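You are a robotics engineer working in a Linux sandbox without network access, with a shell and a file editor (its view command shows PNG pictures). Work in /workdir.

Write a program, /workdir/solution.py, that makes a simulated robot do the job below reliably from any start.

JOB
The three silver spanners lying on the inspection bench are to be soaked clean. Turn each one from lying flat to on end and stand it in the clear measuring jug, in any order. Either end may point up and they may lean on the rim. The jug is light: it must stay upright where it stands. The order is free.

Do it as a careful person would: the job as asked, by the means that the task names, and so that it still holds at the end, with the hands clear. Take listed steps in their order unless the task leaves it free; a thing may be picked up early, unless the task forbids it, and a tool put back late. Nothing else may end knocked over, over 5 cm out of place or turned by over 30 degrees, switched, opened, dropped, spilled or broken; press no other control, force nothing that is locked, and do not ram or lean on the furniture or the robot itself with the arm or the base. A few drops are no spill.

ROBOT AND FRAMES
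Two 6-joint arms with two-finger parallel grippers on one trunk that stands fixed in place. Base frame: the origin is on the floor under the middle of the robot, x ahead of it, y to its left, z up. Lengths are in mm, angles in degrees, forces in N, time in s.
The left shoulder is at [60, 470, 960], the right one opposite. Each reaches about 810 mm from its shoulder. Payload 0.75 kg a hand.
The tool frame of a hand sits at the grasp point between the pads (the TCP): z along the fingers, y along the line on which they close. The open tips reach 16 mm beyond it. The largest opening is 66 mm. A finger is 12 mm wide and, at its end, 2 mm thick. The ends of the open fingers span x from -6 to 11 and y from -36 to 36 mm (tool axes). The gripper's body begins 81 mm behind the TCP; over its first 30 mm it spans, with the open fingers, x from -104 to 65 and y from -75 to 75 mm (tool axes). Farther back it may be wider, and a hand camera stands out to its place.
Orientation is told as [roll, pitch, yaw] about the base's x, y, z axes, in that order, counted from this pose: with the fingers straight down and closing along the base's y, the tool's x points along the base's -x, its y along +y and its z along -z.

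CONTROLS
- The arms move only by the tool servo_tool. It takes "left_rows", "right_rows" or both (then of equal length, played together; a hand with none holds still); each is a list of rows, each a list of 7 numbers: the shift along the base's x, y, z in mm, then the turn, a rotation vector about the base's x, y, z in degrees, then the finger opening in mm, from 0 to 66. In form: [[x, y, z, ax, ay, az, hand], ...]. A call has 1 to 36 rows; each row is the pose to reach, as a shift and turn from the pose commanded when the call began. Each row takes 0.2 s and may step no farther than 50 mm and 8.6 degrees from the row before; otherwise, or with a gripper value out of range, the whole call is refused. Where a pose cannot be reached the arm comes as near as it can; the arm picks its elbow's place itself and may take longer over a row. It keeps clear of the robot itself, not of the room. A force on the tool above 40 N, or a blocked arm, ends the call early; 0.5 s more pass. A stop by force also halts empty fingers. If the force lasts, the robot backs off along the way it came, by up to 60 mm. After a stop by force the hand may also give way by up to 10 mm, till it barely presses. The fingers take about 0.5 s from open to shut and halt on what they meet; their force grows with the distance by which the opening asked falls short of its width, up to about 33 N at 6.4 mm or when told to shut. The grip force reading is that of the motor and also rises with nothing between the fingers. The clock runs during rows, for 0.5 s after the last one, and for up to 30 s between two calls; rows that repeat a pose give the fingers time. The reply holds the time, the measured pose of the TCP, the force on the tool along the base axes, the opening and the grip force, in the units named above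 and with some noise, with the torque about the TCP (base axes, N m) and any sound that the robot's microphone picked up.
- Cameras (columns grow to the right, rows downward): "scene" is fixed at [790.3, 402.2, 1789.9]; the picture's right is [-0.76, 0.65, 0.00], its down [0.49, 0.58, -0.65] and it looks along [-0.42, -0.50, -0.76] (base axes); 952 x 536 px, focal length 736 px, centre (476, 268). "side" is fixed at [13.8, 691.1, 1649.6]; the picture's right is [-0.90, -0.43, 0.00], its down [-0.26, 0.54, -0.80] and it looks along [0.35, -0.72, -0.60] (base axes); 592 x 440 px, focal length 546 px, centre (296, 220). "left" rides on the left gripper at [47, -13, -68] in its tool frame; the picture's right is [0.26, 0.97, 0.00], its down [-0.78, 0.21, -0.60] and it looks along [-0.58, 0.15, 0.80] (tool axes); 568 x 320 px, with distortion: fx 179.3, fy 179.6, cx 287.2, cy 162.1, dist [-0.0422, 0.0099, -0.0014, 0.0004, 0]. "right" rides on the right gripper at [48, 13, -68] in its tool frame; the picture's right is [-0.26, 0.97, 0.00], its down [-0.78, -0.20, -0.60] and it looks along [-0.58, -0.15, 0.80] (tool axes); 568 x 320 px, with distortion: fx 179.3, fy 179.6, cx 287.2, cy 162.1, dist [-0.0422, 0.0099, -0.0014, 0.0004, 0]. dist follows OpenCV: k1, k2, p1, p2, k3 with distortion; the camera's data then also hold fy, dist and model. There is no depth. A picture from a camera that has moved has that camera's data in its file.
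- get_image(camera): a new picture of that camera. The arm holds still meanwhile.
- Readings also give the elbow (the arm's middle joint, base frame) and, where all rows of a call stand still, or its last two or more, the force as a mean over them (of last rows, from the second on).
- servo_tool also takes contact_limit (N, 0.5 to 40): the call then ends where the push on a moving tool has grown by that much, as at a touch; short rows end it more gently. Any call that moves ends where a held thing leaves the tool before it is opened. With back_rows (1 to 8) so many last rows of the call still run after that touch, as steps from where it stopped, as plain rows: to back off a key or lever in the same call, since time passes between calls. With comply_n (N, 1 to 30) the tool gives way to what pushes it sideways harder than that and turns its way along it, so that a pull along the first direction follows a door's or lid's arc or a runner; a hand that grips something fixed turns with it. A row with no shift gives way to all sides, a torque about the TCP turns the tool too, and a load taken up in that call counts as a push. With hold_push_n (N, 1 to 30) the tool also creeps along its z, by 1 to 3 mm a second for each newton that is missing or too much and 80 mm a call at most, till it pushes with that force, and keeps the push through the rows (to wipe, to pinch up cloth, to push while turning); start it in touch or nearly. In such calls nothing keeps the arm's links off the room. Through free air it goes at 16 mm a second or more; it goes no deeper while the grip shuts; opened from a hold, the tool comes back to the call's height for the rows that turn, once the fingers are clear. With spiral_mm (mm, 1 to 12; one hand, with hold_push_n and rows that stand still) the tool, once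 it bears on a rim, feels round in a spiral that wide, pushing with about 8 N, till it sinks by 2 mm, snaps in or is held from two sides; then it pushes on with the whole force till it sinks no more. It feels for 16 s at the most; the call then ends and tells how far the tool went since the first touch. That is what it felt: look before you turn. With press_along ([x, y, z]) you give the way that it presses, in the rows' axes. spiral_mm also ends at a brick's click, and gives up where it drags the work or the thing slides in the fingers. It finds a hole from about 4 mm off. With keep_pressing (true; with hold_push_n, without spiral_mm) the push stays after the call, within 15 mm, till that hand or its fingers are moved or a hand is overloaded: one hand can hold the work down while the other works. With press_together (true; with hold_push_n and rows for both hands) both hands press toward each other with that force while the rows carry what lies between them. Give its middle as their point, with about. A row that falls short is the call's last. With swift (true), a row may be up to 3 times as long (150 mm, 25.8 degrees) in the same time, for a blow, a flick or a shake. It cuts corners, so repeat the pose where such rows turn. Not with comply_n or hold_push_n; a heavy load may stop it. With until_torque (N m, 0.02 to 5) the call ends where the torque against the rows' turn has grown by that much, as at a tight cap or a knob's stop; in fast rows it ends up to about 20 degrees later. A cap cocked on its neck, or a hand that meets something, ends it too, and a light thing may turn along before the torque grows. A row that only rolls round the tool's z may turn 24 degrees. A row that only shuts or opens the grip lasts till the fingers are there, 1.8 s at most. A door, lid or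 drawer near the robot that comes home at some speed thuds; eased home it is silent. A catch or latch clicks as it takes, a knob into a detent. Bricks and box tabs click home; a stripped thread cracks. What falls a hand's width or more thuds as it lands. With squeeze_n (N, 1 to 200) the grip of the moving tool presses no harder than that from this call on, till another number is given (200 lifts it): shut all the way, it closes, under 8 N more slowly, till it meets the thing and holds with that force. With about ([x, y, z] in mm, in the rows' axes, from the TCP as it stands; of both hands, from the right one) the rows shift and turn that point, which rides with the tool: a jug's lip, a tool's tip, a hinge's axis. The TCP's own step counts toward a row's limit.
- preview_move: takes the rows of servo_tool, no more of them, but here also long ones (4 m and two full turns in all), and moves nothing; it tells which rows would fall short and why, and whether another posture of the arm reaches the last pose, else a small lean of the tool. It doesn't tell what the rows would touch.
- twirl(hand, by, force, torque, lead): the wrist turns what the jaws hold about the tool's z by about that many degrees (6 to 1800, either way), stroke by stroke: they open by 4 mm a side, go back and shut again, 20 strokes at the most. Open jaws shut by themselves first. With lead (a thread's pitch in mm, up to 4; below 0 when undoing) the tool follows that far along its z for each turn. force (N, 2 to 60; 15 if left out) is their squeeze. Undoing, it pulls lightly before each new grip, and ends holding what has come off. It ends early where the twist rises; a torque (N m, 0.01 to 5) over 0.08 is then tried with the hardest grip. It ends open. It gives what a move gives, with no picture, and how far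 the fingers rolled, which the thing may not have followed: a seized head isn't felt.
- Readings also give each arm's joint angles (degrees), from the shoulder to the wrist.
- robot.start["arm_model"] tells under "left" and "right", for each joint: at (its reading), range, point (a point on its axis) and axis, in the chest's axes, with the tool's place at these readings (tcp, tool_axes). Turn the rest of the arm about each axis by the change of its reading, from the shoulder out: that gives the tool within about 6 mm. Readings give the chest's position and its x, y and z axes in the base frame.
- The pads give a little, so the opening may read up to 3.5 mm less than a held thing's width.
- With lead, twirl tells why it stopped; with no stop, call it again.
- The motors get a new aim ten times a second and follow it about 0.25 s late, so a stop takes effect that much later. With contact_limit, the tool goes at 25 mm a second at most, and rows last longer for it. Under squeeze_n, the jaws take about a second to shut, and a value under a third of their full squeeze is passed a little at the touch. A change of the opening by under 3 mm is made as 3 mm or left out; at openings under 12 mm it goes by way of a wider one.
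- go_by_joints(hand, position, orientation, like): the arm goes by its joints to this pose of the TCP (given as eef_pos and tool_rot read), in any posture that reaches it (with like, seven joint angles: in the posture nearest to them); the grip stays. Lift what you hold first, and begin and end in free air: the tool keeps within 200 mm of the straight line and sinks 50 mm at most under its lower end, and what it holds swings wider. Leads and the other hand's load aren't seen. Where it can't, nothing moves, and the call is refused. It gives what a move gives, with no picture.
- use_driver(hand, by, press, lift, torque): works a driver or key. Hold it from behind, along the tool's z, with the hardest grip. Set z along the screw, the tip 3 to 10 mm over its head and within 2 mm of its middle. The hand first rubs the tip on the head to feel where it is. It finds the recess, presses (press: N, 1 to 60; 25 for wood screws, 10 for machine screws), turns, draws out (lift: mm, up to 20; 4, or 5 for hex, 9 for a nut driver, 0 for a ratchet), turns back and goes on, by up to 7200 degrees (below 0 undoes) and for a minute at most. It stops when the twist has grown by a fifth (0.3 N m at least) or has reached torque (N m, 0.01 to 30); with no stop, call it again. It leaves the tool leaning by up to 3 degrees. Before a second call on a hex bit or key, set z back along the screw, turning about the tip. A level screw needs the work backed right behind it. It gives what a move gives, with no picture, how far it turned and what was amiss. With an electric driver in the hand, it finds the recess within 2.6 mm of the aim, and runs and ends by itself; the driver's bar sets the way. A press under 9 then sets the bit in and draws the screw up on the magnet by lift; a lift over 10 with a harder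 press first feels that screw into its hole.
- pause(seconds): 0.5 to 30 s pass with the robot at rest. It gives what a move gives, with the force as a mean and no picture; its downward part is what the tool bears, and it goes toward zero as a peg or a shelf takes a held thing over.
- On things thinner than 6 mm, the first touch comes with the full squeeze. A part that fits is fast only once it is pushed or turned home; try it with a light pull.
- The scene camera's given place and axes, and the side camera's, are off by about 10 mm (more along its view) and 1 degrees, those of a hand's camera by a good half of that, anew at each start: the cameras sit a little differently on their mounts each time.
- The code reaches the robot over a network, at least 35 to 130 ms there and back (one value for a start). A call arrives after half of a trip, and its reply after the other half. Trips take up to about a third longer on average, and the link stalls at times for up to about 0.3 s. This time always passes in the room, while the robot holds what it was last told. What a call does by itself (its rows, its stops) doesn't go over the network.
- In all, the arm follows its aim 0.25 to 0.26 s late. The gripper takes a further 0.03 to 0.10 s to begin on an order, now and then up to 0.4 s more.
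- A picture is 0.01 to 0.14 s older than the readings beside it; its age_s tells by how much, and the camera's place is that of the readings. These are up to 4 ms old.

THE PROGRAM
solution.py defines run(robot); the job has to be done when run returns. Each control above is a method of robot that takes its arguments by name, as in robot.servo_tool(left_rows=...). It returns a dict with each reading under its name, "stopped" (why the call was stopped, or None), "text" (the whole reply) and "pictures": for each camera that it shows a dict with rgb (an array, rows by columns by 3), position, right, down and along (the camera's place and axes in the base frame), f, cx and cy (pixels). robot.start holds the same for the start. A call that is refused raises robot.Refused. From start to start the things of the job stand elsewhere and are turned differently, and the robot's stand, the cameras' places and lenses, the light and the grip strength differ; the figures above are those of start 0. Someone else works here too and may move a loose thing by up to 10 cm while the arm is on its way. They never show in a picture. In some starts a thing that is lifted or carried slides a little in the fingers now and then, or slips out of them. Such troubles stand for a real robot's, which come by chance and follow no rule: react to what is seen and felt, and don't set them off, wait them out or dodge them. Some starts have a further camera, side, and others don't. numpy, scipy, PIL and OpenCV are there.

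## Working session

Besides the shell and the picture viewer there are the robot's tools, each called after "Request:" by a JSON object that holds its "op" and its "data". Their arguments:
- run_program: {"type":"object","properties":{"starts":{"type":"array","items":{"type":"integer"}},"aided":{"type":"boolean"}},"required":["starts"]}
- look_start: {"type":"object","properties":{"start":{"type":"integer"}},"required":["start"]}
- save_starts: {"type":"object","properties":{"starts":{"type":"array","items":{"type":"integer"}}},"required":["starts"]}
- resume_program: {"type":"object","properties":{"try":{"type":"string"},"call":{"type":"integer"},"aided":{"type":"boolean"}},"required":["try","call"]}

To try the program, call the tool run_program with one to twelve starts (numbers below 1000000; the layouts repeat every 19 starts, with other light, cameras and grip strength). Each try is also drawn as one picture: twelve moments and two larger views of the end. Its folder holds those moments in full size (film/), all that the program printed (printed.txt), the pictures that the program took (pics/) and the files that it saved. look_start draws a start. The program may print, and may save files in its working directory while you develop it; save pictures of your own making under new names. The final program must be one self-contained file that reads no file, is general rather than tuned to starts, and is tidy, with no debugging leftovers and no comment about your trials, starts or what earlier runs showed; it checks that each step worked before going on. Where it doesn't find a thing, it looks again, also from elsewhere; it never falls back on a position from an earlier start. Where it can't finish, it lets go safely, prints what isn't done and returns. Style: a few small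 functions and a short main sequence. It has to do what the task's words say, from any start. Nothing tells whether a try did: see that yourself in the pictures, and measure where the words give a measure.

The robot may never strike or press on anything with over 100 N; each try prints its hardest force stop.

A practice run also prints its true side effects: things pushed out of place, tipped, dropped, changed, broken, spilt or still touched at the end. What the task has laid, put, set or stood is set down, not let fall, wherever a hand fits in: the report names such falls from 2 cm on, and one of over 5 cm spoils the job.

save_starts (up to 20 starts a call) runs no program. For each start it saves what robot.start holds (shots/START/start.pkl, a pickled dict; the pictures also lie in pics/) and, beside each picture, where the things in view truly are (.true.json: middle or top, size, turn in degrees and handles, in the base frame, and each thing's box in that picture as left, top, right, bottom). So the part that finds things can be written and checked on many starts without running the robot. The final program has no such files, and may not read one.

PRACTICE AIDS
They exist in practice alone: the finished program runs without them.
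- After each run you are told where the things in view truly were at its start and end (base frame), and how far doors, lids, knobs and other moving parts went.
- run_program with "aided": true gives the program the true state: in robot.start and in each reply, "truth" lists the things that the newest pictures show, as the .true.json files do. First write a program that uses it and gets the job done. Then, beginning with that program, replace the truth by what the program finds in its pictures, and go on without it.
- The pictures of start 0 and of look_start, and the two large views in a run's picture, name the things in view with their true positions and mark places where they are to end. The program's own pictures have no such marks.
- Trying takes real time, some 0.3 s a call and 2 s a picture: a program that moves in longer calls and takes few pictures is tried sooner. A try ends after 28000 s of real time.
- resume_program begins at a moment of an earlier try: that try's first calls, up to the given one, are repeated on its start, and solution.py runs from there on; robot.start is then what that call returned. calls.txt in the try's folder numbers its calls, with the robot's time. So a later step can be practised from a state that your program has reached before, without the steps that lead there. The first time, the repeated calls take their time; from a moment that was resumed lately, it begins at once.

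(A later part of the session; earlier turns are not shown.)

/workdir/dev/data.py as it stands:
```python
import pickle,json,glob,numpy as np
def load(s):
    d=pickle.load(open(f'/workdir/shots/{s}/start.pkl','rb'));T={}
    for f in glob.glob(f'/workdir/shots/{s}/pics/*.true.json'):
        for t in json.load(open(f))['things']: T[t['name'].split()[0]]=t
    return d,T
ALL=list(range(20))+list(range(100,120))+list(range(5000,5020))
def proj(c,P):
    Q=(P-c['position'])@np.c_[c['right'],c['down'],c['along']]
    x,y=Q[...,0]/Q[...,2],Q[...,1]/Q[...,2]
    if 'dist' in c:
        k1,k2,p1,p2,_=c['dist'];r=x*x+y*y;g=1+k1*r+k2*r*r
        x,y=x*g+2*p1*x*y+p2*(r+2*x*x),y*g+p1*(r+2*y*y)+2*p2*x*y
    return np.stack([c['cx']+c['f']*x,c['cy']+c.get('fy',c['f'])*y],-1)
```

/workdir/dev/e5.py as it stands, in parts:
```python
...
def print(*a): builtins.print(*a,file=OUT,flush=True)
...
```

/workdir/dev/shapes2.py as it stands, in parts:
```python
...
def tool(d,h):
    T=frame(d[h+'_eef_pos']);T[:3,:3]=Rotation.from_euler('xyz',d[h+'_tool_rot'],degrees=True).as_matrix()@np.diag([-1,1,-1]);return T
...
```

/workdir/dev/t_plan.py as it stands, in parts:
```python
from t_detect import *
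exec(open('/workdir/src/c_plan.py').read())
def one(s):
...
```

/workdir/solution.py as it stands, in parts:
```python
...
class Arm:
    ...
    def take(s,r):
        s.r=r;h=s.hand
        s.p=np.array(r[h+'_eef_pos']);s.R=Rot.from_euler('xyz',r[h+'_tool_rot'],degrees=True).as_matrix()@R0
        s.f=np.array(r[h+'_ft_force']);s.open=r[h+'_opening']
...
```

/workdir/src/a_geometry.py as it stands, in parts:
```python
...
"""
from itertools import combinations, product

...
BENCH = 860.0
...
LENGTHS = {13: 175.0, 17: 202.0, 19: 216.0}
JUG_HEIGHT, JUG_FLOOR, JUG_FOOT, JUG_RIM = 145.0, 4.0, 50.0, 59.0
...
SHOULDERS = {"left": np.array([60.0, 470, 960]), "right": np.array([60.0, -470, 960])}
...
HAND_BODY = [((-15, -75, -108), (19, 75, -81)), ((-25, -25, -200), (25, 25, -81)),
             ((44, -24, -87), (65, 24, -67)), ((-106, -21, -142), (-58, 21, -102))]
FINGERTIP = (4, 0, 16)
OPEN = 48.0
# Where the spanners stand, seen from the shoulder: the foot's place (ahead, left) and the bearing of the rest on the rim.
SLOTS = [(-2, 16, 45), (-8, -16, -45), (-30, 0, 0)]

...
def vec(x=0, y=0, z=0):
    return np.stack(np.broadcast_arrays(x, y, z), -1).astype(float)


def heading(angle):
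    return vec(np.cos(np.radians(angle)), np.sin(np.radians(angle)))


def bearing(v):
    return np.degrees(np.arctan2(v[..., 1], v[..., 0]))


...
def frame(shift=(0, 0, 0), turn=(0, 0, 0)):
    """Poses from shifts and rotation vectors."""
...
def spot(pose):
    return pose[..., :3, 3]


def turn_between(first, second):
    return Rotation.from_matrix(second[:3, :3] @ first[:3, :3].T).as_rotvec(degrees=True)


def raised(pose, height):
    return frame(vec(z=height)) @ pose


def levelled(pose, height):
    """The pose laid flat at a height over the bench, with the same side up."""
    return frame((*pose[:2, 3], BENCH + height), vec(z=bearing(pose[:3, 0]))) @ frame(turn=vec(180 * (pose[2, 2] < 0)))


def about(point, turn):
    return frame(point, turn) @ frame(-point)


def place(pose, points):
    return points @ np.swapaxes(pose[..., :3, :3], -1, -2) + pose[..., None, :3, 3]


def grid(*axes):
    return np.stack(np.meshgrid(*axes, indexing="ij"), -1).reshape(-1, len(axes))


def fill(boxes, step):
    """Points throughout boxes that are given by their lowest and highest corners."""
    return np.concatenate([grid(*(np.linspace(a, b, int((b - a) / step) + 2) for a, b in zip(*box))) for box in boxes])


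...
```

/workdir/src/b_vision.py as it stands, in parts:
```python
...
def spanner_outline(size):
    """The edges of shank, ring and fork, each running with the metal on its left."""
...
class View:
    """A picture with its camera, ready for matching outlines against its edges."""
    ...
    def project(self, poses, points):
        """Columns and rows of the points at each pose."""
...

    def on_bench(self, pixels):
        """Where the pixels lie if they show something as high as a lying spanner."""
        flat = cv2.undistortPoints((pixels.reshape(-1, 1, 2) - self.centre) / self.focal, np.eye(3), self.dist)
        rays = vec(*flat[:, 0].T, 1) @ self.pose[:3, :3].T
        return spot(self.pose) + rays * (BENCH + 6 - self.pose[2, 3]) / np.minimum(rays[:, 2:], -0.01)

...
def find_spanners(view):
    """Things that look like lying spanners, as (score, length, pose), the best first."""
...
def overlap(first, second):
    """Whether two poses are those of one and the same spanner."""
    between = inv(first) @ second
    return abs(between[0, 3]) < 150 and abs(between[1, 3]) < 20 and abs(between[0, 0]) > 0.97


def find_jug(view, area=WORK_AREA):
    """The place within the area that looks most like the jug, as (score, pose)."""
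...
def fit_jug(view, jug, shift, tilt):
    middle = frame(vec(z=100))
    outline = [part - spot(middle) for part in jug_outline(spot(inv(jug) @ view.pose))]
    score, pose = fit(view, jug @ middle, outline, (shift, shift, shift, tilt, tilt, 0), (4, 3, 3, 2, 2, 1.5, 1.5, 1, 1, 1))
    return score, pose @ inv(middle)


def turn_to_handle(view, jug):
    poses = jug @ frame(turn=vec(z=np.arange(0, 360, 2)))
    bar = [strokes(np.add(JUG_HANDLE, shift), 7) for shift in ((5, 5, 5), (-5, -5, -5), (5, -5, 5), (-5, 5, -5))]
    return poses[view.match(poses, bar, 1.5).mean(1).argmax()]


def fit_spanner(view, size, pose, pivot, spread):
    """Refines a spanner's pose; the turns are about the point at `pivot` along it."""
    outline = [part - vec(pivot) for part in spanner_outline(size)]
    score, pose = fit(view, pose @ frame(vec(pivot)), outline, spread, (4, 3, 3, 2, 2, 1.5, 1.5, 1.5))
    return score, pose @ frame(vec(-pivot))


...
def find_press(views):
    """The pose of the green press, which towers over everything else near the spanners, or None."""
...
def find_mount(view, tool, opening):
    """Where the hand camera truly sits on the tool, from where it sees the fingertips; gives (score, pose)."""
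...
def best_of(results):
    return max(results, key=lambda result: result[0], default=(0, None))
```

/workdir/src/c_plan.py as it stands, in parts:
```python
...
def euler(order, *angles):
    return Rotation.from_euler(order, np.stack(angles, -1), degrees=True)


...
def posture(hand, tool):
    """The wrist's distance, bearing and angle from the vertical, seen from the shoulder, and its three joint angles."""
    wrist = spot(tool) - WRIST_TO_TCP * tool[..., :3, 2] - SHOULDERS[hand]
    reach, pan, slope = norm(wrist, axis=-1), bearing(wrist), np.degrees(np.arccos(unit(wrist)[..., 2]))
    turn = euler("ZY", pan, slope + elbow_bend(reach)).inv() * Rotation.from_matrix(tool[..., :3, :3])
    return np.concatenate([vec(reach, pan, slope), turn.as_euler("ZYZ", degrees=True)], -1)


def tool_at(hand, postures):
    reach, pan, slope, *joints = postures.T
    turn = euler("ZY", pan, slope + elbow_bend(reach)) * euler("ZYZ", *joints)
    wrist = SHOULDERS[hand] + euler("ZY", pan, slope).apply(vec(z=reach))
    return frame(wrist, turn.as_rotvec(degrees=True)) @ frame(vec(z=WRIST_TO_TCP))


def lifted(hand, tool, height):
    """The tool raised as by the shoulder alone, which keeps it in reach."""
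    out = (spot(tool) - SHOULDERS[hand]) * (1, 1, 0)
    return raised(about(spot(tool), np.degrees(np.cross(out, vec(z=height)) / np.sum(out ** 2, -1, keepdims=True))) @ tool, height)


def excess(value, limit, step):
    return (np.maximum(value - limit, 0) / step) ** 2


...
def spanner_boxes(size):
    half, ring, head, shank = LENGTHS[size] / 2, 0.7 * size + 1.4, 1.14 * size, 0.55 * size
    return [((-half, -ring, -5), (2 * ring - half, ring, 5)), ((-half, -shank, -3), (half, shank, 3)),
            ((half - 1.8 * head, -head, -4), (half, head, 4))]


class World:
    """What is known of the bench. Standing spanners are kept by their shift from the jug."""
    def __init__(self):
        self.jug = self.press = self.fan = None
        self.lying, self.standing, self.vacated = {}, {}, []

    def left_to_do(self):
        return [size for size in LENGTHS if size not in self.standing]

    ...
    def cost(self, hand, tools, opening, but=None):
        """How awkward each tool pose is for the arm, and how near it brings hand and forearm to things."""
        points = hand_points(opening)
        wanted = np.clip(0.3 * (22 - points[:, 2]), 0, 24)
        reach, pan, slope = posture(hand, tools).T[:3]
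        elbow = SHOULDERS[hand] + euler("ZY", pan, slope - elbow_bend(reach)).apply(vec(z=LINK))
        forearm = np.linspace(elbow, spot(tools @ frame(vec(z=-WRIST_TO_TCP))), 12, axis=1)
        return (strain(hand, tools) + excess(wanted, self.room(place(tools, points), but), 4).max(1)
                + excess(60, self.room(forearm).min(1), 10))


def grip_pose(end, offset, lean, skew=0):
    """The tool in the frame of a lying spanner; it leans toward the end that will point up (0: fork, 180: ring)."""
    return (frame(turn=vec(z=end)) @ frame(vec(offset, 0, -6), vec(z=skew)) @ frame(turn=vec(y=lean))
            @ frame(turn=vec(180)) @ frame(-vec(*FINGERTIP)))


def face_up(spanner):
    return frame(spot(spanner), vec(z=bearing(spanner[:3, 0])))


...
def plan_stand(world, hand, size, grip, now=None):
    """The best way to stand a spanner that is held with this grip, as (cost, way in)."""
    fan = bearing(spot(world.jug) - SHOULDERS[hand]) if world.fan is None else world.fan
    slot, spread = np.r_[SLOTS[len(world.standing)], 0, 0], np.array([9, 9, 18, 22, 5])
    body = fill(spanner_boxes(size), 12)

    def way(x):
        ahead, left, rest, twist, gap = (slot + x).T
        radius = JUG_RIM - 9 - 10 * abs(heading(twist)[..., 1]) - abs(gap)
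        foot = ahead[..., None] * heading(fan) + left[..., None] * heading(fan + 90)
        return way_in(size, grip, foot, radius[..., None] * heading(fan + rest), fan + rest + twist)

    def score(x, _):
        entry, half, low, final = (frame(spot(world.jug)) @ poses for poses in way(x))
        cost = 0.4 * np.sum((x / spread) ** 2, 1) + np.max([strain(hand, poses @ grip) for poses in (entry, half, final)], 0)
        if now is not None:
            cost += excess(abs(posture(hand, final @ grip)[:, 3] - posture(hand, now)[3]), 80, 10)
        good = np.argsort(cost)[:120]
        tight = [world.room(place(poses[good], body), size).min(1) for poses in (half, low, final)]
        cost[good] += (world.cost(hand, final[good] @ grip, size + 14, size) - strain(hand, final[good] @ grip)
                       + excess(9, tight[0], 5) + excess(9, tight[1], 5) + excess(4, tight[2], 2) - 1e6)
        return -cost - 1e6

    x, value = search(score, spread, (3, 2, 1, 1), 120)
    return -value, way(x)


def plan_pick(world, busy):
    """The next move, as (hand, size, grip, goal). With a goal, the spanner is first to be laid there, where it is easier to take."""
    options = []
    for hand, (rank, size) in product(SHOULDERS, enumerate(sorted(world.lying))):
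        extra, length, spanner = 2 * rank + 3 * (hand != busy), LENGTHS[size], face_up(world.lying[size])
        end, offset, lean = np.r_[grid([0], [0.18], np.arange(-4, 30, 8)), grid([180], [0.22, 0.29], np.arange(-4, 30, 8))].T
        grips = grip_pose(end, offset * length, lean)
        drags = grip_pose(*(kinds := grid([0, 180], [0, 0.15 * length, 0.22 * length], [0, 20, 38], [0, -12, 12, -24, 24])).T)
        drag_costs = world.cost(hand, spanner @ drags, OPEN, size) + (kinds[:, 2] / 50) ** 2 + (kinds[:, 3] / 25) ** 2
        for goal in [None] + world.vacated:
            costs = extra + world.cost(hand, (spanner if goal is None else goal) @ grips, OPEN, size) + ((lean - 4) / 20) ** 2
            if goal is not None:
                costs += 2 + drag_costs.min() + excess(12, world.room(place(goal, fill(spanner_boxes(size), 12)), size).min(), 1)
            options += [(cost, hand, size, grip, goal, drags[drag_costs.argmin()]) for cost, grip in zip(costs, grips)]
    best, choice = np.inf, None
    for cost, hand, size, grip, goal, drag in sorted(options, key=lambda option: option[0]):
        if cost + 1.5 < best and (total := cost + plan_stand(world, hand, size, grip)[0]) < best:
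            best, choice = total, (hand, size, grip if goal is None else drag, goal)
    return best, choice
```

View /workdir/start0/pics/000_scene.png

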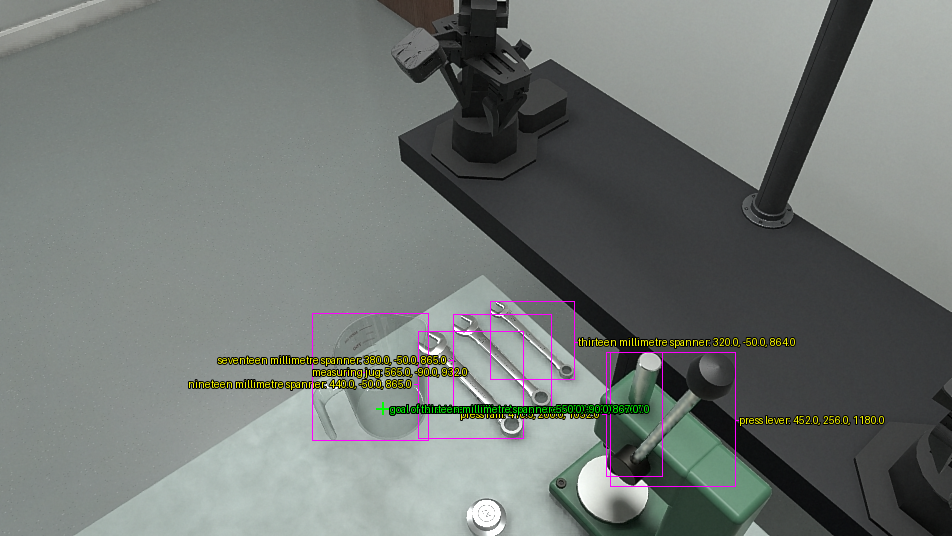

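```bash
cd /workdir; cat dev/t_detect.py dev/e5.py dev/e4.py; ls runs/008_start9 runs/008_start9/* | head -60; cat runs/008_start9/calls.txt | head -8; python3 -c "
import pickle
d=pickle.load(open('shots/0/start.pkl','rb'));print([k for k in d]);print({k:v for k,v in d['pictures']['right'].items() if k!='rgb'});print(d['arm_model']['right'])"; cat shots/0/pics/*scene.true.json
```

```text
import sys,time;sys.path.insert(0,'/workdir/dev')
from data import *
exec(open('/workdir/src/a_geometry.py').read()+open('/workdir/src/b_vision.py').read())
np.set_printoptions(precision=1,suppress=True,linewidth=200)
cv2.setNumThreads(1)
N={13:'thirteen',17:'seventeen',19:'nineteen'}
def one(a):
    s,c=a;d,T=load(s)
    if c=='hand':c='left' if d['left_eef_pos'][1]<400 else 'right'
    V=View(d['pictures'][c]);t=time.time();F=find_spanners(V);t1=time.time();J=[];t2=time.time()
    line=f'{s:5d} {c:5s}'
    for sc,L,P in F[:4]:
        n=min(N,key=lambda n:norm(spot(P)-T[N[n]]['centre']));e=norm(spot(P)-T[N[n]]['centre']);dy=(bearing(P[:3,0])-T[N[n]]['yaw']+180)%360-180
        line+=f" | {sc:.2f} {L:3.0f} "+(f"{n} {e:2.0f} {dy:+3.0f}{'F' if P[2,2]<0 else ' '}" if e<45 else 'xxxxxxxxxx')
    j=np.array(T['measuring']['centre'])-15*heading(T['measuring']['yaw'])
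    line+=' || '+' '.join(f"{sc:.2f}/{norm((spot(P)-j)[:2]):.0f}" for sc,P in J[:3])+f' t{t1-t:.1f},{t2-t1:.1f}'
    return line
if __name__=='__main__':
    from multiprocessing import Pool
    for l in Pool(2).imap(one,[(s,c) for c in sys.argv[1].split(',') for s in ALL[:int(sys.argv[2])]]):print(l)
import sys,builtins
OUT=open('out.txt','w')
def print(*a): builtins.print(*a,file=OUT,flush=True)
def run(robot):
    H='right'
    a=Arm(robot,H)
    T=a.pic(['side','scene'],'start')
    home={k:np.array(T[k]['centre']) for k in('seventeen','thirteen')}
    a.show=lambda *x:None
    C=[(n,al,off) for n in('seventeen','thirteen') for al in(0,12,25,45) for off in(-50,0,20,38)]
    np.random.default_rng(1).shuffle(C)
    for name,al,off in C:
        line=f'{name[:5]} al{al:02d} off{off:+03d}'
        T.update(a.truth())
        S=T[name];c=np.array(S['handles'][0]);Q=rv([0,0,S['yaw']])
        if c[2]<850 or np.linalg.norm(c-home[name])>80:print('gone');continue
        R=Q@rv([0,al,0])@rv([180,0,0]);p=c+Q@[off,0,-5]-R@[7 if al else 2.5,0,16]
        a.path(jpath(H,a.aim,(p+Z*50,R),4)+[(p+Z*28,R)],grip=36);a.aim=(a.p,a.R);a.go(p+Z*8,R,mm=6)
        zs=[a.p[2]]
        for i in range(14):
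            a.go(a.aim[0]-Z*3,R);zs.append(a.p[2])
            if i>0 and zs[-3]-zs[-1]<1.6:break
        a.go(a.aim[0]+Z*5,R);w=(17 if name[0]=='s' else 13)+off*.04
        a.jaws(w+7);line+=' STOP1' if a.r['stopped'] else ''
        a.go(a.aim[0]-Z*7,R);a.jaws(0)
        if a.r['stopped']:line+=' STOP2';a.jaws(0)
        p=a.aim[0]
        def rep():
            S=a.truth().get(name)
            return f" | op {a.open} t{S['tilt']} z{a.p[2]-860:.1f}"+(' OUT' if a.r['stopped'] else '') if S else ' | ?'
        line+=f' touch {zs[-1]-860:.1f}'+rep()
        a.go(p+Z*140,R,mm=10);line+=rep()
        if a.open>3:
            Rn=rv([0,0,(-S['yaw'])%180-90])@R
            a.go(p+Z*14+(home[name]-c)*[1,1,0],Rn,mm=12);line+=f' | {a.open}'
        a.jaws(36);a.go(a.aim[0]+Z*40,R);print(line)
import sys,builtins
OUT=open('out.txt','w')
def print(*a): builtins.print(*a,file=OUT,flush=True)
def run(robot):
    H='right'
    a=Arm(robot,H)
    T=a.pic(['side','scene'],'start')
    def fine(p,R,**k):
        a.aim=(a.p,a.R);a.go(p,R,**k)
    def pic(c,tag):
        T.update(a.pic(c,tag))
        for k in ('thirteen','seventeen','nineteen','measuring'):
            S=T[k]
            if S['centre'][2]>868 and (k==name or tag in('open','out2')):print('      ',tag,k[:5],S['centre'],S['yaw'],S['tilt'],S['foot_top_z'],a.R.T@(S['centre']-a.p) if k==name else '')
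    for name,off,al,be,ps,foot,top in(('thirteen',33,35,0,0,(8,5),(44,5)),('seventeen',30,45,0,0,(-5,0),(8,-35)),('nineteen',30,45,6,12,(-24,15),(-24,-15))):
        J=T['measuring'];jy=np.radians(J['yaw']);J=np.array(J['centre'])-15*np.array([np.cos(jy),np.sin(jy),0]);J[2]=860
        rad=rv([0,0,-15])@unit((J-SH[H])*[1,1,0]);lat=np.cross(Z,rad)
        for k in range(3):
            S=T[name];L=S['size'][0];c=np.array(S['handles'][0]);Q=rv([0,0,S['yaw']])
            G=rv([0,al,0])@rv([180,0,0]);g=np.array([off,0,-5])-G@[7,0,16]
            R=Q@rv([0,0,-ps])@rv([be,0,0])@G;p=c+Q@[off,0,-5]-R@[7,0,16]
            a.path(jpath(H,a.aim,(p-R[:,2]*60+Z*120,R)),grip=40,tag='high');pic(['right'],'high')
            a.go(p-R[:,2]*40+Z*30,R);a.settle(tag='pre');pic(['right','scene'],'pre')
            if np.linalg.norm(np.array(T[name]['handles'][0])-c)>5:continue
            fine(p+Z*16,R,tag='low',mm=10);pic(['right'],'low')
            for i in range(14):
                z=a.p[2];a.go(a.aim[0]-Z*3,R,tag='step')
                if z-a.p[2]<1 and i>1:break
            a.jaws(0);a.show('shut');pic(['right'],'shut')
            a.go(a.aim[0]-R[:,2]*40+Z*40,R,tag='lift',mm=10);pic(['right'],'lift')
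            if a.open>5:a.go(a.aim[0]+Z*100,R,tag='lift2',mm=15)
            if a.open>5:break
            a.go(a.aim[0]+Z*80,R);pic(['scene'],'lost')
        def at(f,h,t):
            up=unit(rad*(t[0]-f[0])+lat*(t[1]-f[1])+Z*141);face=unit(-rad+up*(rad@up));Q=np.c_[up,np.cross(face,up),face]
            return J+rad*f[0]+lat*f[1]+Z*h+up*L/2+Q@g,Q@G
        def fix():
            return np.clip(a.p+a.R@G.T@-g-np.array(T[name]['centre']),-20,20)
        e=(foot[0]-55,top[1]*.6+foot[1]*.4)
        A=at((foot[0]-70,foot[1]),190,(e[0]-70,e[1]));print(ik(H,*A))
        a.path(jpath(H,a.aim,A),tag='short',mm=15);pic(['right','scene','side'],'short')
        A=at(foot,180,e);print(ik(H,*A));fine(A[0]+fix(),A[1],tag='over',mm=10);a.settle();pic(['right','scene','side'],'over')
        A=at(foot,100,np.add(e,top)/2);print(ik(H,*A));fine(A[0]+fix(),A[1],tag='mid',mm=10);pic(['right','scene','side'],'mid')
        A=at(foot,30,np.array(e)*.15+np.array(top)*.85);fine(A[0]+fix(),A[1],tag='in',mm=8);pic(['right','scene','side'],'in')
        A=at(foot,5,top);print(ik(H,*A));fine(A[0]+fix(),A[1],tag='set',mm=5);pic(['right','scene','side'],'set')
        a.jaws(a.open+14);a.show('open');pic(['right','scene'],'open')
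        a.go(a.aim[0]-a.R[:,2]*50,a.aim[1],tag='out',mm=8);pic(['right'],'out')
        a.go(a.aim[0]+Z*50-rad*40,a.aim[1],grip=66,tag='out');pic(['right','scene','side'],'out2')
runs/008_start9/calls.txt
runs/008_start9/film.png
runs/008_start9/log.pkl
runs/008_start9/out.txt
runs/008_start9/printed.txt
runs/008_start9/solution.py

runs/008_start9:
calls.txt
film
film.png
log.pkl
out.txt
pics
printed.txt
solution.py

runs/008_start9/film:
00_0s.png
01_17s.png
02_56s.png
03_81s.png
04_121s.png
05_153s.png
06_214s.png
07_266s.png
08_369s.png
09_455s.png
10_592s.png
11_626s.png

runs/008_start9/pics:
000_left.json
000_left.png
000_right.json
000_right.png
000_scene.json
000_scene.png
000_side.json
000_side.png
001_side.json
001_side.png
002_scene.json
002_scene.png
1 0.1 s get_image
2 0.2 s get_image
3 4.6 s servo_tool
4 6.1 s servo_tool
5 6.9 s servo_tool
6 7.7 s servo_tool
7 8.5 s servo_tool
8 9.2 s servo_tool
['stopped', 'text', 't', 'left_eef_pos', 'left_tool_rot', 'left_ft_force', 'left_moment', 'left_opening', 'left_finger_force', 'left_joint angles', 'left_elbow', 'right_eef_pos', 'right_tool_rot', 'right_ft_force', 'right_moment', 'right_opening', 'right_finger_force', 'right_joint angles', 'right_elbow', 'chest position', 'chest axes', 'pictures', 'arm_model']
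{'position': array([ 249.6, -183. , 1260.4]), 'right': array([ 0.251 ,  0.968 , -0.0064]), 'down': array([ 0.7803, -0.1984,  0.5931]), 'along': array([ 0.5728, -0.1539, -0.8051]), 'f': 179.3, 'cx': 287.2, 'cy': 162.1, 'fy': 179.6, 'dist': array([-0.0422,  0.0099, -0.0014,  0.0004,  0.    ]), 'model': 'radial', 'age_s': 0.103}
{'at': [49.31, 7.94, 0.0, 53.56, 0.08, 119.0, 49.09], 'range': [[-175.0, 175.0], [-104.0, 70.0], [0.0, 0.0], [2.0, 178.0], [-175.0, 175.0], [-105.0, 126.0], [-175.0, 175.0]], 'point': [[60.0, -470.0, -48.1], [60.0, -470.0, 0.0], [60.0, -470.0, 0.0], [125.5, -393.9, 288.9], [240.1, -260.6, 384.3], [297.4, -193.9, 432.0], [296.7, -194.6, 327.3]], 'axis': [[0.0, 0.0, 1.0], [-0.7582, 0.652, 0.0], [0.0, 0.0, 0.0], [-0.7582, 0.652, 0.0], [0.573, 0.6664, 0.4771], [-0.7587, 0.6515, 0.0012], [-0.0067, -0.0059, -1.0]], 'slides': [False, False, False, False, False, False, False], 'tcp': [296.1, -195.1, 232.3], 'tool_axes': [[-1.0, -0.0036, 0.0059], [-0.0037, 1.0, -0.0059], [-0.0059, -0.0059, -1.0]]}
{"time_s": 0.0, "things": [{"name": "nineteen millimetre spanner", "centre": [440.0, -50.0, 865.0], "size": [216.0, 43.0, 12.0], "yaw": -90.0, "tilt": 1, "foot_top_z": [858.0, 872.0], "handles": [[439.0, -51.0, 865.0]], "box": [418, 331, 523, 438]}, {"name": "measuring jug", "centre": [565.0, -90.0, 932.0], "size": [173.0, 120.0, 145.0], "yaw": 0.0, "tilt": 0, "foot_top_z": [860.0, 1005.0], "handles": [[645.0, -90.0, 940.0]], "box": [312, 313, 428, 440]}, {"name": "seventeen millimetre spanner", "centre": [380.0, -50.0, 865.0], "size": [202.0, 39.0, 11.0], "yaw": -90.0, "tilt": 1, "foot_top_z": [858.0, 871.0], "handles": [[379.0, -51.0, 865.0]], "box": [453, 314, 551, 410]}, {"name": "thirteen millimetre spanner", "centre": [320.0, -50.0, 864.0], "size": [175.0, 30.0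, 9.0], "yaw": -90.0, "tilt": 1, "foot_top_z": [858.0, 869.0], "handles": [[319.0, -51.0, 864.0]], "box": [490, 301, 574, 379]}, {"name": "press lever", "centre": [452.0, 256.0, 1180.0], "handles": [[452.0, 277.0, 1290.0]], "moves": "turns", "axis": [1.0, 0.0, 0.0], "pivot": [452.0, 235.0, 1070.0], "now": -0.0, "shut_open": [0.0, 100.0], "box": [610, 352, 735, 486]}, {"name": "oil can", "centre": [410.0, 500.0, 953.0], "size": [186.0, 78.0, 186.0], "yaw": -15.0, "tilt": 0, "foot_top_z": [860.0, 1046.0], "handles": [[498.0, 476.0, 920.0]]}, {"name": "press ram", "centre": [410.0, 200.0, 1052.0], "moves": "slides", "axis": [0.0, 0.0, -1.0], "now": -0.0, "shut_open": [0.0, 60.0], "box": [606, 352, 662, 476]}, {"name": "oil pad tin", "centre": [585.0, 510.0, 870.0], "size": [86.0, 86.0, 21.0], "yaw": -90.0, "tilt": 0, "foot_top_z": [860.0, 881.0]}, {"name": "rubber stamp", "centre": [600.0, 380.0, 899.0], "size": [62.0, 32.0, 78.0], "yaw": -10.0, "tilt": 0, "foot_top_z": [860.0, 938.0], "handles": [[600.0, 380.0, 921.0]]}, {"name": "steel end plug", "centre": [545.0, 265.0, 871.0], "size": [50.0, 50.0, 22.0], "yaw": 50.0, "tilt": 0, "foot_top_z": [860.0, 882.0]}]}
```

```bash
cd /workdir; python3 - <<'E'
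import re
a=open('src/a_geometry.py').read()
a=a.replace("from itertools import combinations, product","from itertools import permutations, product")
a=a.replace('''def levelled(pose, height):
    """The pose laid flat at a height over the bench, with the same side up."""
    return frame((*pose[:2, 3], BENCH + height), vec(z=bearing(pose[:3, 0]))) @ frame(turn=vec(180 * (pose[2, 2] < 0)))
''','''def levelled(pose, pivot=(0, 0, 0)):
    """The pose turned level about one of its points, with the same side up."""
    level = frame(spot(pose @ frame(pivot)), vec(z=bearing(pose[:3, 0])))
    return level @ frame(turn=vec(180 * (pose[2, 2] < 0))) @ inv(frame(pivot))
''')
a=a.replace("SLOTS = [(-2, 16, 45), (-8, -16, -45), (-30, 0, 0)]","SLOTS = [(0, 14, 55), (-6, -16, -55), (-28, 0, 0)]")
open('src/a_geometry.py','w').write(a)
b=open('src/b_vision.py').read()
b=b.replace('''    """Refines a spanner's pose; the turns are about the point at `pivot` along it."""
    outline = [part - vec(pivot) for part in spanner_outline(size)]
''','''    """Refines a spanner's pose by its parts in view; the turns are about the point at `pivot` along it."""
    outline = [part[shown] - vec(pivot) for part in spanner_outline(size) if (shown := view.shows(pose, part[:, 0])).mean() > 0.5]
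    if not outline:
        return 0, pose
''')
b=b.replace('''    def on_bench(self''','''    def shows(self, poses, points):
        u, v = self.project(poses, points)
        return (u > 0) & (v > 0) & (u < self.grey.shape[1]) & (v < self.grey.shape[0])

    def on_bench(self''')
open('src/b_vision.py','w').write(b)
c=open('src/c_plan.py').read()
c=c[:c.index('def plan_pick')]
c=c.replace('''        self.jug = self.press = self.fan = None
        self.lying, self.standing, self.vacated = {}, {}, []''','''        self.jug = self.press = None
        self.lying, self.standing, self.places = {}, {}, []''')
c=c.replace(" if world.fan is None else world.fan","")
c=c.replace('''def grip_pose(end, offset, lean, skew=0):''','''def grip_pose(end, offset, lean, skew=0, side=0):''')
c=c.replace('''vec(z=skew)) @ frame(turn=vec(y=lean))
            @ frame(turn=vec(180))''','''vec(z=skew)) @ frame(turn=vec(side))
            @ frame(turn=vec(y=lean)) @ frame(turn=vec(180))''')
c=c.replace("np.clip(0.3 * (22 - points[:, 2]), 0, 24)","np.clip(0.3 * (26 - points[:, 2]), 0, 22)")
c+='''def plan_pick(world, hands, sizes):
    """The next move, as (hand, size, grip, goal). With a goal, the spanner is first to be laid there, where it is easier to take."""
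    options = []
    for (place_in_line, hand), (rank, size) in product(enumerate(hands), enumerate(sizes)):
        length, spanner = LENGTHS[size], face_up(world.lying[size])
        end, offset, lean = np.r_[grid([0], [0.17], np.arange(-4, 30, 8)), grid([180], [0.2, 0.27], np.arange(-4, 30, 8))].T
        grips = grip_pose(end, offset * length, lean)
        kinds = grid([0, 180], [0, 0.19 * length], [0, 20, 32, 44], [0, -12, 12, -24, 24], [0, -6, 6])
        drags = grip_pose(*kinds.T)
        drag_costs = world.cost(hand, spanner @ drags, OPEN, size) + np.sum((kinds[:, 2:] / (50, 25, 9)) ** 2, 1)
        for goal in [None] + world.places:
            costs = 3 * place_in_line + 15 * rank + ((lean - 8) / 20) ** 2
            costs += world.cost(hand, (spanner if goal is None else goal) @ grips, OPEN, size)
            if goal is not None:
                costs += 2 + drag_costs.min() + norm(spot(goal) - spot(spanner)) / 100
                costs += excess(12, world.room(place(goal, fill(spanner_boxes(size), 12)), size).min(), 1)
                costs += world.cost(hand, goal @ drags[[drag_costs.argmin()]], OPEN, size)
            options += [(cost, hand, size, grip, goal, drags[drag_costs.argmin()]) for cost, grip in zip(costs, grips)]
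    best, choice = np.inf, None
    for cost, hand, size, grip, goal, drag in sorted(options, key=lambda option: option[0])[:20]:
        if cost + 1.5 < best and (total := cost + plan_stand(world, hand, size, grip)[0]) < best:
            best, choice = total, (hand, size, grip if goal is None else drag, goal)
    return choice


def plan_look(world, hand, size, grip, height):
    """A tool pose much like the grip, with the fingertips at least this high, from which the whole spanner is seen."""
    spanner = face_up(world.lying[size])
    lean, skew, side, extra = grid(np.arange(-20, 41, 10), [0, -20, 20], [0, -15, 15, -30, 30], [0, 30, 70]).T
    grips = grip_pose(180 * (grip[0, 0] < 0), LENGTHS[size] / 2 - 20, lean, skew, side)
    grips = grips @ frame(vec(z=(height + extra) / grips[:, 2, 2]))
    unlike = np.sum((grips - grip)[:, :3, :3] ** 2, (1, 2))
    return spanner @ grips[np.argmin(world.cost(hand, spanner @ grips, 66) + 10 * unlike + extra / 30)]


def plan_route(world, hand, start, goal, load):
    """Tool poses that lead joint by joint from start to goal, in an arch that keeps arm and load clear."""
    first, last = posture(hand, np.array([start, goal]))

    def route(arch, count):
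        time = np.linspace(0, np.pi, count)[:, None]
        return tool_at(hand, first + (last - first) * (1 - np.cos(time)) / 2 + np.sin(time) * (*arch, 0, 0, 0))

    def cost(arch):
        tools = route(arch, 20)
        points = place(tools, np.r_[load, fill(HAND_BODY, 1000)])
        room = np.minimum(world.room(points), points[..., 2] - BENCH).min(1)
        wanted = np.min([room[end] + norm(points - points[end], axis=2).max(1) / 3 for end in (0, -1)], 0)
        return (np.mean(world.cost(hand, tools, OPEN) + excess(np.minimum(wanted, 70), room, 10))
                + np.sum((arch / (200, 30, 40)) ** 2))

    return route(min(grid([0, -70, -140], [0, -12, 12], [0, -5, -12, -22]), key=cost), 200)


'''
open('src/c_plan.py','w').write(c)
E
cat > src/d_act.py <<'E'
# ---------------------------------------------------------------- moving

class Setback(Exception):
    """A step that did not work and is to be tried again."""


class Arm:
    """An arm with its hand camera. Moves count from the measured pose, which takes up the sag of the soft joints."""

    def __init__(self, robot, hand, world):
        self.robot, self.hand, self.world = robot, hand, world
        self.jaws, self.held, self.grip, self.mounts = OPEN, None, None, []
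        self.read(robot.start)

    def read(self, reply):
        turn = euler("xyz", *reply[self.hand + "_tool_rot"]).as_rotvec(degrees=True)
        self.tool = frame(reply[self.hand + "_eef_pos"], turn) @ frame(turn=vec(y=180))
        self.opening = reply[self.hand + "_opening"]
        if self.held and self.opening < 8:
            self.held = None
            raise Setback("the spanner slipped out")
        if reply["stopped"]:
            raise Setback(reply["stopped"])

    def play(self, poses, **options):
        start = self.tool
        for i in range(0, len(poses), 36):
            rows = [np.r_[spot(pose) - spot(start), turn_between(start, pose), self.jaws].tolist() for pose in poses[i:i + 36]]
            self.read(self.robot.servo_tool(**{self.hand + "_rows": rows}, **options))
            start = poses[i + len(rows) - 1]

    def follow(self, route, step):
        effort = np.cumsum([max(norm(spot(b) - spot(a)) / step, norm(turn_between(a, b)) / 6) for a, b in zip(route, route[1:])])
        self.play(route[1:][np.searchsorted(effort, np.linspace(0, effort[-1], int(effort[-1]) + 2)[1:])])

    def move(self, goal, step=12, within=5):
        """Goes straight to the goal and makes up for what friction leaves."""
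        for attempt in range(5):
            shift, turn = spot(goal) - spot(self.tool), turn_between(self.tool, goal)
            if attempt and norm(shift) < within and norm(turn) < 0.7 * within:
                break
            part = np.linspace(0, 1, 200)[:, None]
            self.follow(frame(part * shift) @ about(spot(self.tool), part * turn) @ self.tool, step)

    def travel(self, goal):
        load = place(inv(self.grip), fill(spanner_boxes(self.held), 25)) if self.held else [FINGERTIP]
        self.follow(plan_route(self.world, self.hand, self.tool, goal, load), 20 if self.held else 30)
        self.move(goal, within=8)

    def set_jaws(self, opening):
        self.jaws = opening
        self.play([self.tool] * 2)

    def touch_down(self, rows, then_jaws=()):
        """Sinks till the tool bears lightly on what is under it, and keeps that touch while the jaws move."""
        rows = [[0, 0, 0, 0, 0, 0, jaws] for jaws in [self.jaws] * rows + list(then_jaws)]
        self.jaws = rows[-1][6]
        self.read(self.robot.servo_tool(**{self.hand + "_rows": rows}, hold_push_n=3, press_along=[0, 0, -1]))

    def look(self, picture=None):
        """The hand camera's view, placed by where it has seen the open fingertips."""
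        view = View(picture or self.robot.get_image(camera=self.hand)["pictures"][self.hand])
        if len(self.mounts) < 4 and self.opening > 40:
            self.mounts.append(find_mount(view, self.tool, self.opening))
        if best_of(self.mounts)[0] > 0.15:
            view.pose = self.tool @ best_of(self.mounts)[1]
        return view


# ---------------------------------------------------------------- keeping track

def note_spanners(world, view):
    """Tells the lying spanners in view apart, by their lengths and last places; gives their sizes."""
    found = [(length, pose) for _, length, pose in find_spanners(view) if not (world.standing and behind_jug(view, world.jug, pose))]
    found = found[:len(world.left_to_do())]

    def misfit(sizes):
        scales = np.array([length / LENGTHS[size] for size, (length, _) in zip(sizes, found)])
        moves = [norm(spot(pose) - spot(world.lying[size])) if size in world.lying else 40 for size, (_, pose) in zip(sizes, found)]
        return np.sum(((scales - scales.mean()) / 0.03) ** 2 + (np.minimum(moves, 60) / 40) ** 2) + ((scales.mean() - 1) / 0.06) ** 2

    sizes = min(permutations(world.left_to_do(), len(found)), key=misfit) if found else ()
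    world.lying = {size: old for size, old in world.lying.items() if not any(overlap(old, pose) for _, pose in found)}
    for size, (length, pose) in zip(sizes, found):
        if norm(spot(pose) - spot(view.pose)) < 600:
            pose = frame((spot(pose) - spot(view.pose)) * (LENGTHS[size] / length - 1)) @ pose
            pose = levelled(fit_spanner(view, size, pose, 0, (3, 2, 4, 3, 4, 1))[1])
        world.lying[size] = pose
    return sizes


def behind_jug(view, jug, pose):
    sight = np.linspace(spot(pose), spot(view.pose), 200) - spot(jug)
    return np.any((norm(sight[:, :2], axis=1) < JUG_FOOT) & (sight[:, 2] < JUG_HEIGHT + 20))


def note_jug(world, view):
    """Finds the jug anew near where it stood; tells whether it was seen upright."""
    score, pose = fit_jug(view, world.jug, 14, 3)
    if score < 0.25:
        score, pose = best_of([(score, pose), find_jug(view, world.jug[:2, 3] + [[-130], [130]])])
        score, pose = fit_jug(view, pose, 8, 3)
    if score > 0.22:
        world.jug = levelled(turn_to_handle(view, pose), vec(z=JUG_HEIGHT))
    return score > 0.22


def note_grip(arm, view):
    """Sees how the spanner now sits in the fingers."""
    pivot = place(arm.grip, vec(*FINGERTIP)[None])[0, 0]
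    score, pose = fit_spanner(view, arm.held, arm.tool @ inv(arm.grip), pivot, (6, 1.5, 1.5, 2, 7, 3))
    if score > 0.2:
        arm.grip = inv(pose) @ arm.tool


def survey(robot, arms, world, pictures=None):
    """Looks for what is missing with every camera."""
    pictures = pictures or {name: robot.get_image(camera=name)["pictures"][name] for name in robot.start["pictures"]}
    fixed = [View(picture) for name, picture in pictures.items() if name not in arms]
    near = [arm.look(pictures[hand]) for hand, arm in arms.items()]
    if world.press is None:
        world.press = find_press(fixed)
    for views, least in ((fixed, 0.17), (near, 0.22)):
        if world.jug is None and (jug := best_of(map(find_jug, views)))[0] > least:
            world.jug = levelled(turn_to_handle(views[0], jug[1]))
    for view in fixed + near:
        if len(world.lying) < len(world.left_to_do()):
            note_spanners(world, view)


# ---------------------------------------------------------------- the job

def park(arm):
    """Folds the arm up over its shoulder, away from the bench's things and out of the cameras' way."""
    outward = np.sign(SHOULDERS[arm.hand][1])
    postures = grid([300, 340], np.arange(-60, 61, 15), [15, 25], [0], [100], [0])
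    tools = tool_at(arm.hand, postures)
    arm.travel(tools[np.argmin(arm.world.cost(arm.hand, tools, OPEN) - outward * postures[:, 1] / 100)])


def take_next(arms, world, hands):
    """Chooses a spanner, looks at it from high and then from near, and grips it; gives the arm and where to lay it, if anywhere."""
    sizes = sorted(world.lying)
    for height in (190, 60):
        hand, size, grip, _ = plan_pick(world, hands, sizes)
        arm, hands, sizes = arms[hand], [hand], [size]
        for other in arms.values():
            if other is not arm and norm((spot(other.tool) - spot(world.lying[size]))[:2]) < 400:
                park(other)
        arm.travel(plan_look(world, hand, size, grip, height))
        view = arm.look()
        note_jug(world, view)
        if size not in note_spanners(world, view):
            world.lying.pop(size, None)
            raise Setback("the spanner is not where it was")
    _, _, grip, goal = plan_pick(world, hands, sizes)
    grasp(arm, world, size, face_up(world.lying[size]) @ grip)
    return arm, None if goal is None else goal @ grip


def grasp(arm, world, size, tool):
    arm.move(raised(tool, 32))
    arm.move(raised(tool, 14), 6, 2)
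    arm.touch_down(12, [0] * 5)
    if not 0.7 * size < arm.opening < 1.2 * size + 1:
        raise Setback("the fingers missed the shank")
    spanner = world.lying.pop(size)
    world.places.append(face_up(spanner))
    arm.held, arm.grip = size, inv(spanner) @ tool


def lay_down(arm, tool):
    size = arm.held
    arm.move(raised(arm.tool, 20), 8)
    arm.move(raised(tool, 20), 8, 3)
    arm.touch_down(12)
    arm.held, arm.world.lying[size] = None, levelled(tool @ inv(arm.grip))
    arm.touch_down(0, [OPEN] * 4)
    arm.move(lifted(arm.hand, arm.tool, 50), within=10)


def stand(arm, world):
    """Turns the held spanner on end short of the jug, lowers it in by sight and leans it on the rim."""
    size = arm.held
    if arm.tool[2, 3] < BENCH + 60:
        arm.move(lifted(arm.hand, arm.tool, 70), 10, 10)
    note_grip(arm, arm.look())
    way = plan_stand(world, arm.hand, size, arm.grip)[1]
    back = 100 * heading(bearing(SHOULDERS[arm.hand] - spot(world.jug)))
    arm.travel(frame(spot(world.jug) + back + vec(z=20)) @ way[0] @ arm.grip)
    for pose, step in zip(way, (15, 10, 8, 5)):
        view, before = arm.look(), spot(world.jug)
        if not note_jug(world, view):
            raise Setback("the jug is not in sight")
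        if norm(spot(world.jug) - before) > 45:
            raise Setback("the jug has moved")
        note_grip(arm, view)
        arm.move(frame(spot(world.jug)) @ pose @ arm.grip, step, 3)
    arm.touch_down(6)
    arm.held, world.standing[size] = None, way[-1]
    arm.set_jaws(arm.opening + 14)
    arm.move(raised(arm.tool, 10) @ frame(vec(z=-45)), 8, 10)
    arm.move(raised(arm.tool, 50) @ frame(vec(z=-50)), within=10)
    arm.jaws = OPEN
    note_jug(world, arm.look())


def back_off(arm):
    if not arm.held:
        arm.set_jaws(OPEN)
    if arm.tool[2, 3] < BENCH + 280:
        arm.move(lifted(arm.hand, arm.tool, 60), within=10)


def run(robot):
    world = World()
    arms = {hand: Arm(robot, hand, world) for hand in SHOULDERS}
    survey(robot, arms, world, robot.start["pictures"])
    arm = min(arms.values(), key=lambda arm: norm(spot(arm.tool) - spot(world.jug)))
    for _ in range(10):
        try:
            if not arm.held:
                if len(world.lying) < len(world.left_to_do()):
                    survey(robot, arms, world)
                if not world.lying:
                    break
                arm, goal = take_next(arms, world, sorted(arms, key=lambda hand: hand != arm.hand))
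                if goal is not None:
                    lay_down(arm, goal)
                    continue
            stand(arm, world)
        except Setback as setback:
            print("Trying again:", setback)
            for each in arms.values():
                back_off(each)
    park(arm)
E
cat > dev/hook.py <<'E'

# ---- dev hooks
import pickle,builtins,time as _time,sys as _sys,traceback as _tb
np.set_printoptions(precision=1,suppress=True,linewidth=220)
_OUT=open('out.txt','w');_LOG=[];_T={};_S={'n':0,'t':0}
def print(*a): builtins.print(*a,file=_OUT,flush=True)
_N={13:'thirteen',17:'seventeen',19:'nineteen'}
def _who():
    f=_sys._getframe(2);o=[]
    while f and f.f_code.co_name not in('run',):
        if f.f_code.co_name not in('play','follow','w','<dictcomp>'):o.append(f.f_code.co_name)
        f=f.f_back
    return '/'.join(o[::-1][-2:])
def _truth(r):
    t=r.get('truth')
    if not t:return ''
    t=t['things'] if isinstance(t,dict) else t;o=''
    for x in t:
        k=x['name'].split()[0];old=_T.get(k);_T[k]=x
        if 'tilt' in x and old and (norm(np.subtract(old['centre'],x['centre']))>1.2 or abs(old['tilt']-x['tilt'])>1):o+=f" [{k[:5]} {np.int32(x['centre'])} y{x['yaw']:.0f} t{x['tilt']} z{x['foot_top_z'][0]-860:.0f}]"
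    return o
class _Proxy:
    def __init__(s,r):s.r=r;s.start=r.start;s.Refused=r.Refused;_truth(r.start)
    def servo_tool(s,**k):
        r=s.r.servo_tool(**k);h='left' if 'left_rows' in k else 'right';_S['n']+=1;rows=k[h+'_rows']
        print(f"  #{_S['n']} {r['t']:.0f}s {_who()} {h[0]} n{len(rows)} d{np.int32(np.round(rows[-1]))} p{np.int32(np.round(r[h+'_eef_pos']))} F{np.int32(r[h+'_ft_force'])} o{r[h+'_opening']}",r['stopped'] or '',_truth(r))
        return r
    def get_image(s,camera):
        r=s.r.get_image(camera=camera);_S['n']+=1;print(f"  #{_S['n']} {r['t']:.0f}s pic {camera}",_truth(r));return r
def _wrap(name,after,owner=None):
    f=getattr(owner,name) if owner else globals()[name]
    def w(*a,**k):
        t=_time.process_time();r=f(*a,**k);m=after(r,*a,**k)
        if m:print(f'{name}: {m} ({_time.process_time()-t:.1f}s)')
        return r
    setattr(owner,name,w) if owner else globals().__setitem__(name,w)
def _look(v,arm,picture=None):
    import copy
    v.id=len(_LOG);_LOG.append(dict(pic=v.lens,pose=v.pose,tool=arm.tool,hand=arm.hand,open=arm.opening,held=arm.held,grip=arm.grip,truth=dict(_T),world=copy.deepcopy(arm.world.__dict__),who=_who(),n=_S['n']))
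    return f"view {v.id} {arm.hand} q{posture(arm.hand,arm.tool).round()}"+(f" mount {arm.mounts[-1][0]:.2f} {spot(arm.mounts[-1][1])}" if v.id<6 and arm.mounts else '')
_wrap('look',_look,Arm)
def _tj():
    J=_T.get('measuring');return np.array(J['centre'])-15*heading(J['yaw'])-vec(z=72) if J else 0
_wrap('note_jug',lambda r,w,v,*a:f"{r} {spot(w.jug)-_tj()} yaw {bearing(w.jug[:3,0]):.0f} score {_S['fj'][0]:.2f} tilt {np.degrees(_S['fj'][1][:2,2])}")
_wrap('fit_jug',lambda r,*a:_S.__setitem__('fj',r))
_wrap('fit_spanner',lambda r,*a:_S.__setitem__('fs',r))
_wrap('find_spanners',lambda r,*a:_S.__setitem__('found',r))
_wrap('note_spanners',lambda r,w,v,*a:' '.join(f"{s:.2f}/{l:.0f}" for s,l,_ in _S['found'])+' -> '+' '.join(f"{n}:{spot(w.lying[n])-(_T[_N[n]]['centre'] if _N[n] in _T else 0)} y{bearing(w.lying[n][:3,0]):.0f}{'F' if w.lying[n][2,2]<0 else ''}" for n in r))
def _g(G):return f"tip{place(G,np.array([FINGERTIP]))[0]} lean{np.degrees(np.arcsin(G[2,0]*np.sign(G[2,2]))):.0f} az{bearing(G[:3,0]):.0f} side{np.degrees(G[2,1]):.0f}"
_wrap('note_grip',lambda r,arm,v:f"{_S['fs'][0]:.2f} {_g(arm.grip)}")
_wrap('plan_pick',lambda r,*a:r and f"{r[0]} {r[1]} {_g(r[2])} {'' if r[3] is None else 'drag to '+str(spot(r[3]))}")
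def _ps(r,W,h,n,G,*a):
    c,way=r;P=frame(spot(W.jug))@way[-1];fan=bearing(spot(W.jug)-SHOULDERS[h]);up=P[:3,0]*np.sign(P[2,0]);foot=frame(turn=vec(z=-fan))[:3,:3]@(spot(way[-1])-up*LENGTHS[n]/2)
    return 'plan_pick' not in _who() and f"{c:.1f} foot{foot[:2].round()} lean{np.degrees(np.arccos(up[2])):.0f} az{bearing(up)-fan:.0f} tool{bearing((P@G)[:3,2])-fan:.0f} q{posture(h,P@G).round()} entry{posture(h,frame(spot(W.jug))@way[0]@G).round()} centre {spot(way[-1])+_tj()}"
_wrap('plan_stand',_ps)
_run=run
def run(robot):
    try:_run(_Proxy(robot))
    except Exception:print(_tb.format_exc());builtins.print('CRASH')
    finally:pickle.dump(_LOG,open('log.pkl','wb'))
E
cat > mk.sh <<'E'
#!/bin/sh
cd /workdir; cat src/a_geometry.py src/b_vision.py src/c_plan.py src/d_act.py > solution.py
[ "$1" = final ] || cat dev/hook.py $2 >> solution.py
python3 -m py_compile solution.py && wc -l solution.py
E
chmod +x mk.sh; ./mk.sh
```

```text
826 solution.py
```

Request:
{"op": "run_program", "data": {"starts": [9], "aided": true}}

```text
start 9: the program ran to its end; ended at 12 s after 3 calls; force stops 0; side effects: none; picture: runs/012_start9/film.png
truly, at the start (base frame, mm): nineteen millimetre spanner middle [390.0, -50.0, 865.0], turned -90.0 degrees; measuring jug middle [515.0, -90.0, 932.0], turned 0.0 degrees; seventeen millimetre spanner middle [330.0, -50.0, 865.0], turned -90.0 degrees; thirteen millimetre spanner middle [270.0, -50.0, 864.0], turned -90.0 degrees; press lever middle [402.0, 256.0, 1180.0], turned to -0.0 degrees (shut 0.0, open 100.0); oil can middle [360.0, 500.0, 953.0], turned -15.0 degrees; press ram middle [360.0, 200.0, 1052.0], slid to -0.0 (shut 0.0, open 60.0); oil pad tin middle [535.0, 510.0, 870.0], turned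 -90.0 degrees; rubber stamp middle [550.0, 380.0, 899.0], turned -10.0 degrees; degreaser spray bottle trigger middle [680.0, 551.0, 1040.0], turned to -0.0 degrees (shut 0.0, open 20.0); steel end plug middle [495.0, 265.0, 871.0], turned 50.0 degrees
truly, at the end (base frame, mm): nineteen millimetre spanner middle [390.0, -50.0, 865.0], turned -90.0 degrees; measuring jug middle [515.0, -90.0, 932.0], turned 0.0 degrees; seventeen millimetre spanner middle [330.0, -50.0, 865.0], turned -90.0 degrees; thirteen millimetre spanner middle [270.0, -50.0, 864.0], turned -90.0 degrees; press lever middle [402.0, 256.0, 1180.0], turned to -0.0 degrees (shut 0.0, open 100.0); oil can middle [360.0, 500.0, 953.0], turned -15.0 degrees; press ram middle [360.0, 200.0, 1052.0], slid to -0.0 (shut 0.0, open 60.0); oil pad tin middle [535.0, 510.0, 870.0], turned -90.0 degrees; rubber stamp middle [550.0, 380.0, 899.0], turned -10.0 degrees; degreaser spray bottle trigger middle [680.0, 551.0, 1040.0], turned to -0.0 degrees (shut 0.0, open 20.0); steel end plug middle [495.0, 265.0, 871.0], turned 50.0 degrees
truly, parts that move: press lever turns from 0 (shut) to 100 (open) degrees: -0 at the start, -0 to -0 on the way, -0 at the end; press ram slides from 0 (shut) to 60 (open) mm: -0 at the start, -0 to -0 on the way, -0 at the end; degreaser spray bottle trigger turns from 0 (shut) to 20 (open) degrees: -0 at the start, -0 to -0 on the way, -0 at the end
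CRASH
```

```bash
cd /workdir; cat runs/012_start9/out.txt
```

```text
look: view 0 left q[495.   0.  29.   0. 116.   0.] mount 0.49 [ 56.5 -10.4 -71.6] (0.2s)
look: view 1 right q[581.  60.  42.   0. 122.  60.] mount 0.54 [ 42.7  10.5 -62.1] (0.2s)
note_spanners: 1.05/201 1.02/215 0.92/175 -> 17:[-5.  -3.4  1. ] y-91 19:[-6.  -2.6  1. ] y-91 13:[-2.6 -2.6  2. ] y-91 (0.6s)
plan_pick: right 13 tip[29.8  0.  -6. ] lean28 az0 side0  (3.2s)
  #1 12s take_next/travel r n20 d[  10  -97 -126   24  -23   87   48] p[ 259 -239 1066] F[-7 -5 -4] o48.1   [oil [360 500 953] y-15 t0 z0] [oil [535 510 870] y-90 t0 z0]
  #2 12s travel/move r n1 d[ 6  4  0  0 -1 -1 48] p[ 267 -235 1067] F[-6 -7 -3] o48.1   [oil [360 500 953] y-15 t0 z0] [oil [535 510 870] y-90 t0 z0]
Traceback (most recent call last):
  File "solution.py", line 824, in run
    try:_run(_Proxy(robot))
        ~~~~^^^^^^^^^^^^^^^
  File "solution.py", line 757, in run
    arm, goal = take_next(arms, world, sorted(arms, key=lambda hand: hand != arm.hand))
                ~~~~~~~~~^^^^^^^^^^^^^^^^^^^^^^^^^^^^^^^^^^^^^^^^^^^^^^^^^^^^^^^^^^^^^^
  File "solution.py", line 681, in take_next
    view = arm.look()
  File "solution.py", line 799, in w
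    t=_time.process_time();r=f(*a,**k);m=after(r,*a,**k)
                             ~^^^^^^^^
  File "solution.py", line 592, in look
    view = View(picture or self.robot.get_image(camera=self.hand)["pictures"][self.hand])
                           ~~~~~~~~~~~~~~~~~~~~^^^^^^^^^^^^^^^^^^
  File "solution.py", line 795, in get_image
    r=s.r.get_image(camera=camera);_S['n']+=1;print(f"  #{_S['n']} {r['t']:.0f}s pic {camera}",_truth(r));return r
                                                                    ~^^^^^
KeyError: 't'
```

```bash
cd /workdir; sed -i "s/ {r\['t'\]:.0f}s pic / pic /; s/k=x\['name'\].split()\[0\];old/k=x['name'].replace('oil ','oil').split()[0];old/" dev/hook.py; ./mk.sh
```

```text
826 solution.py
```

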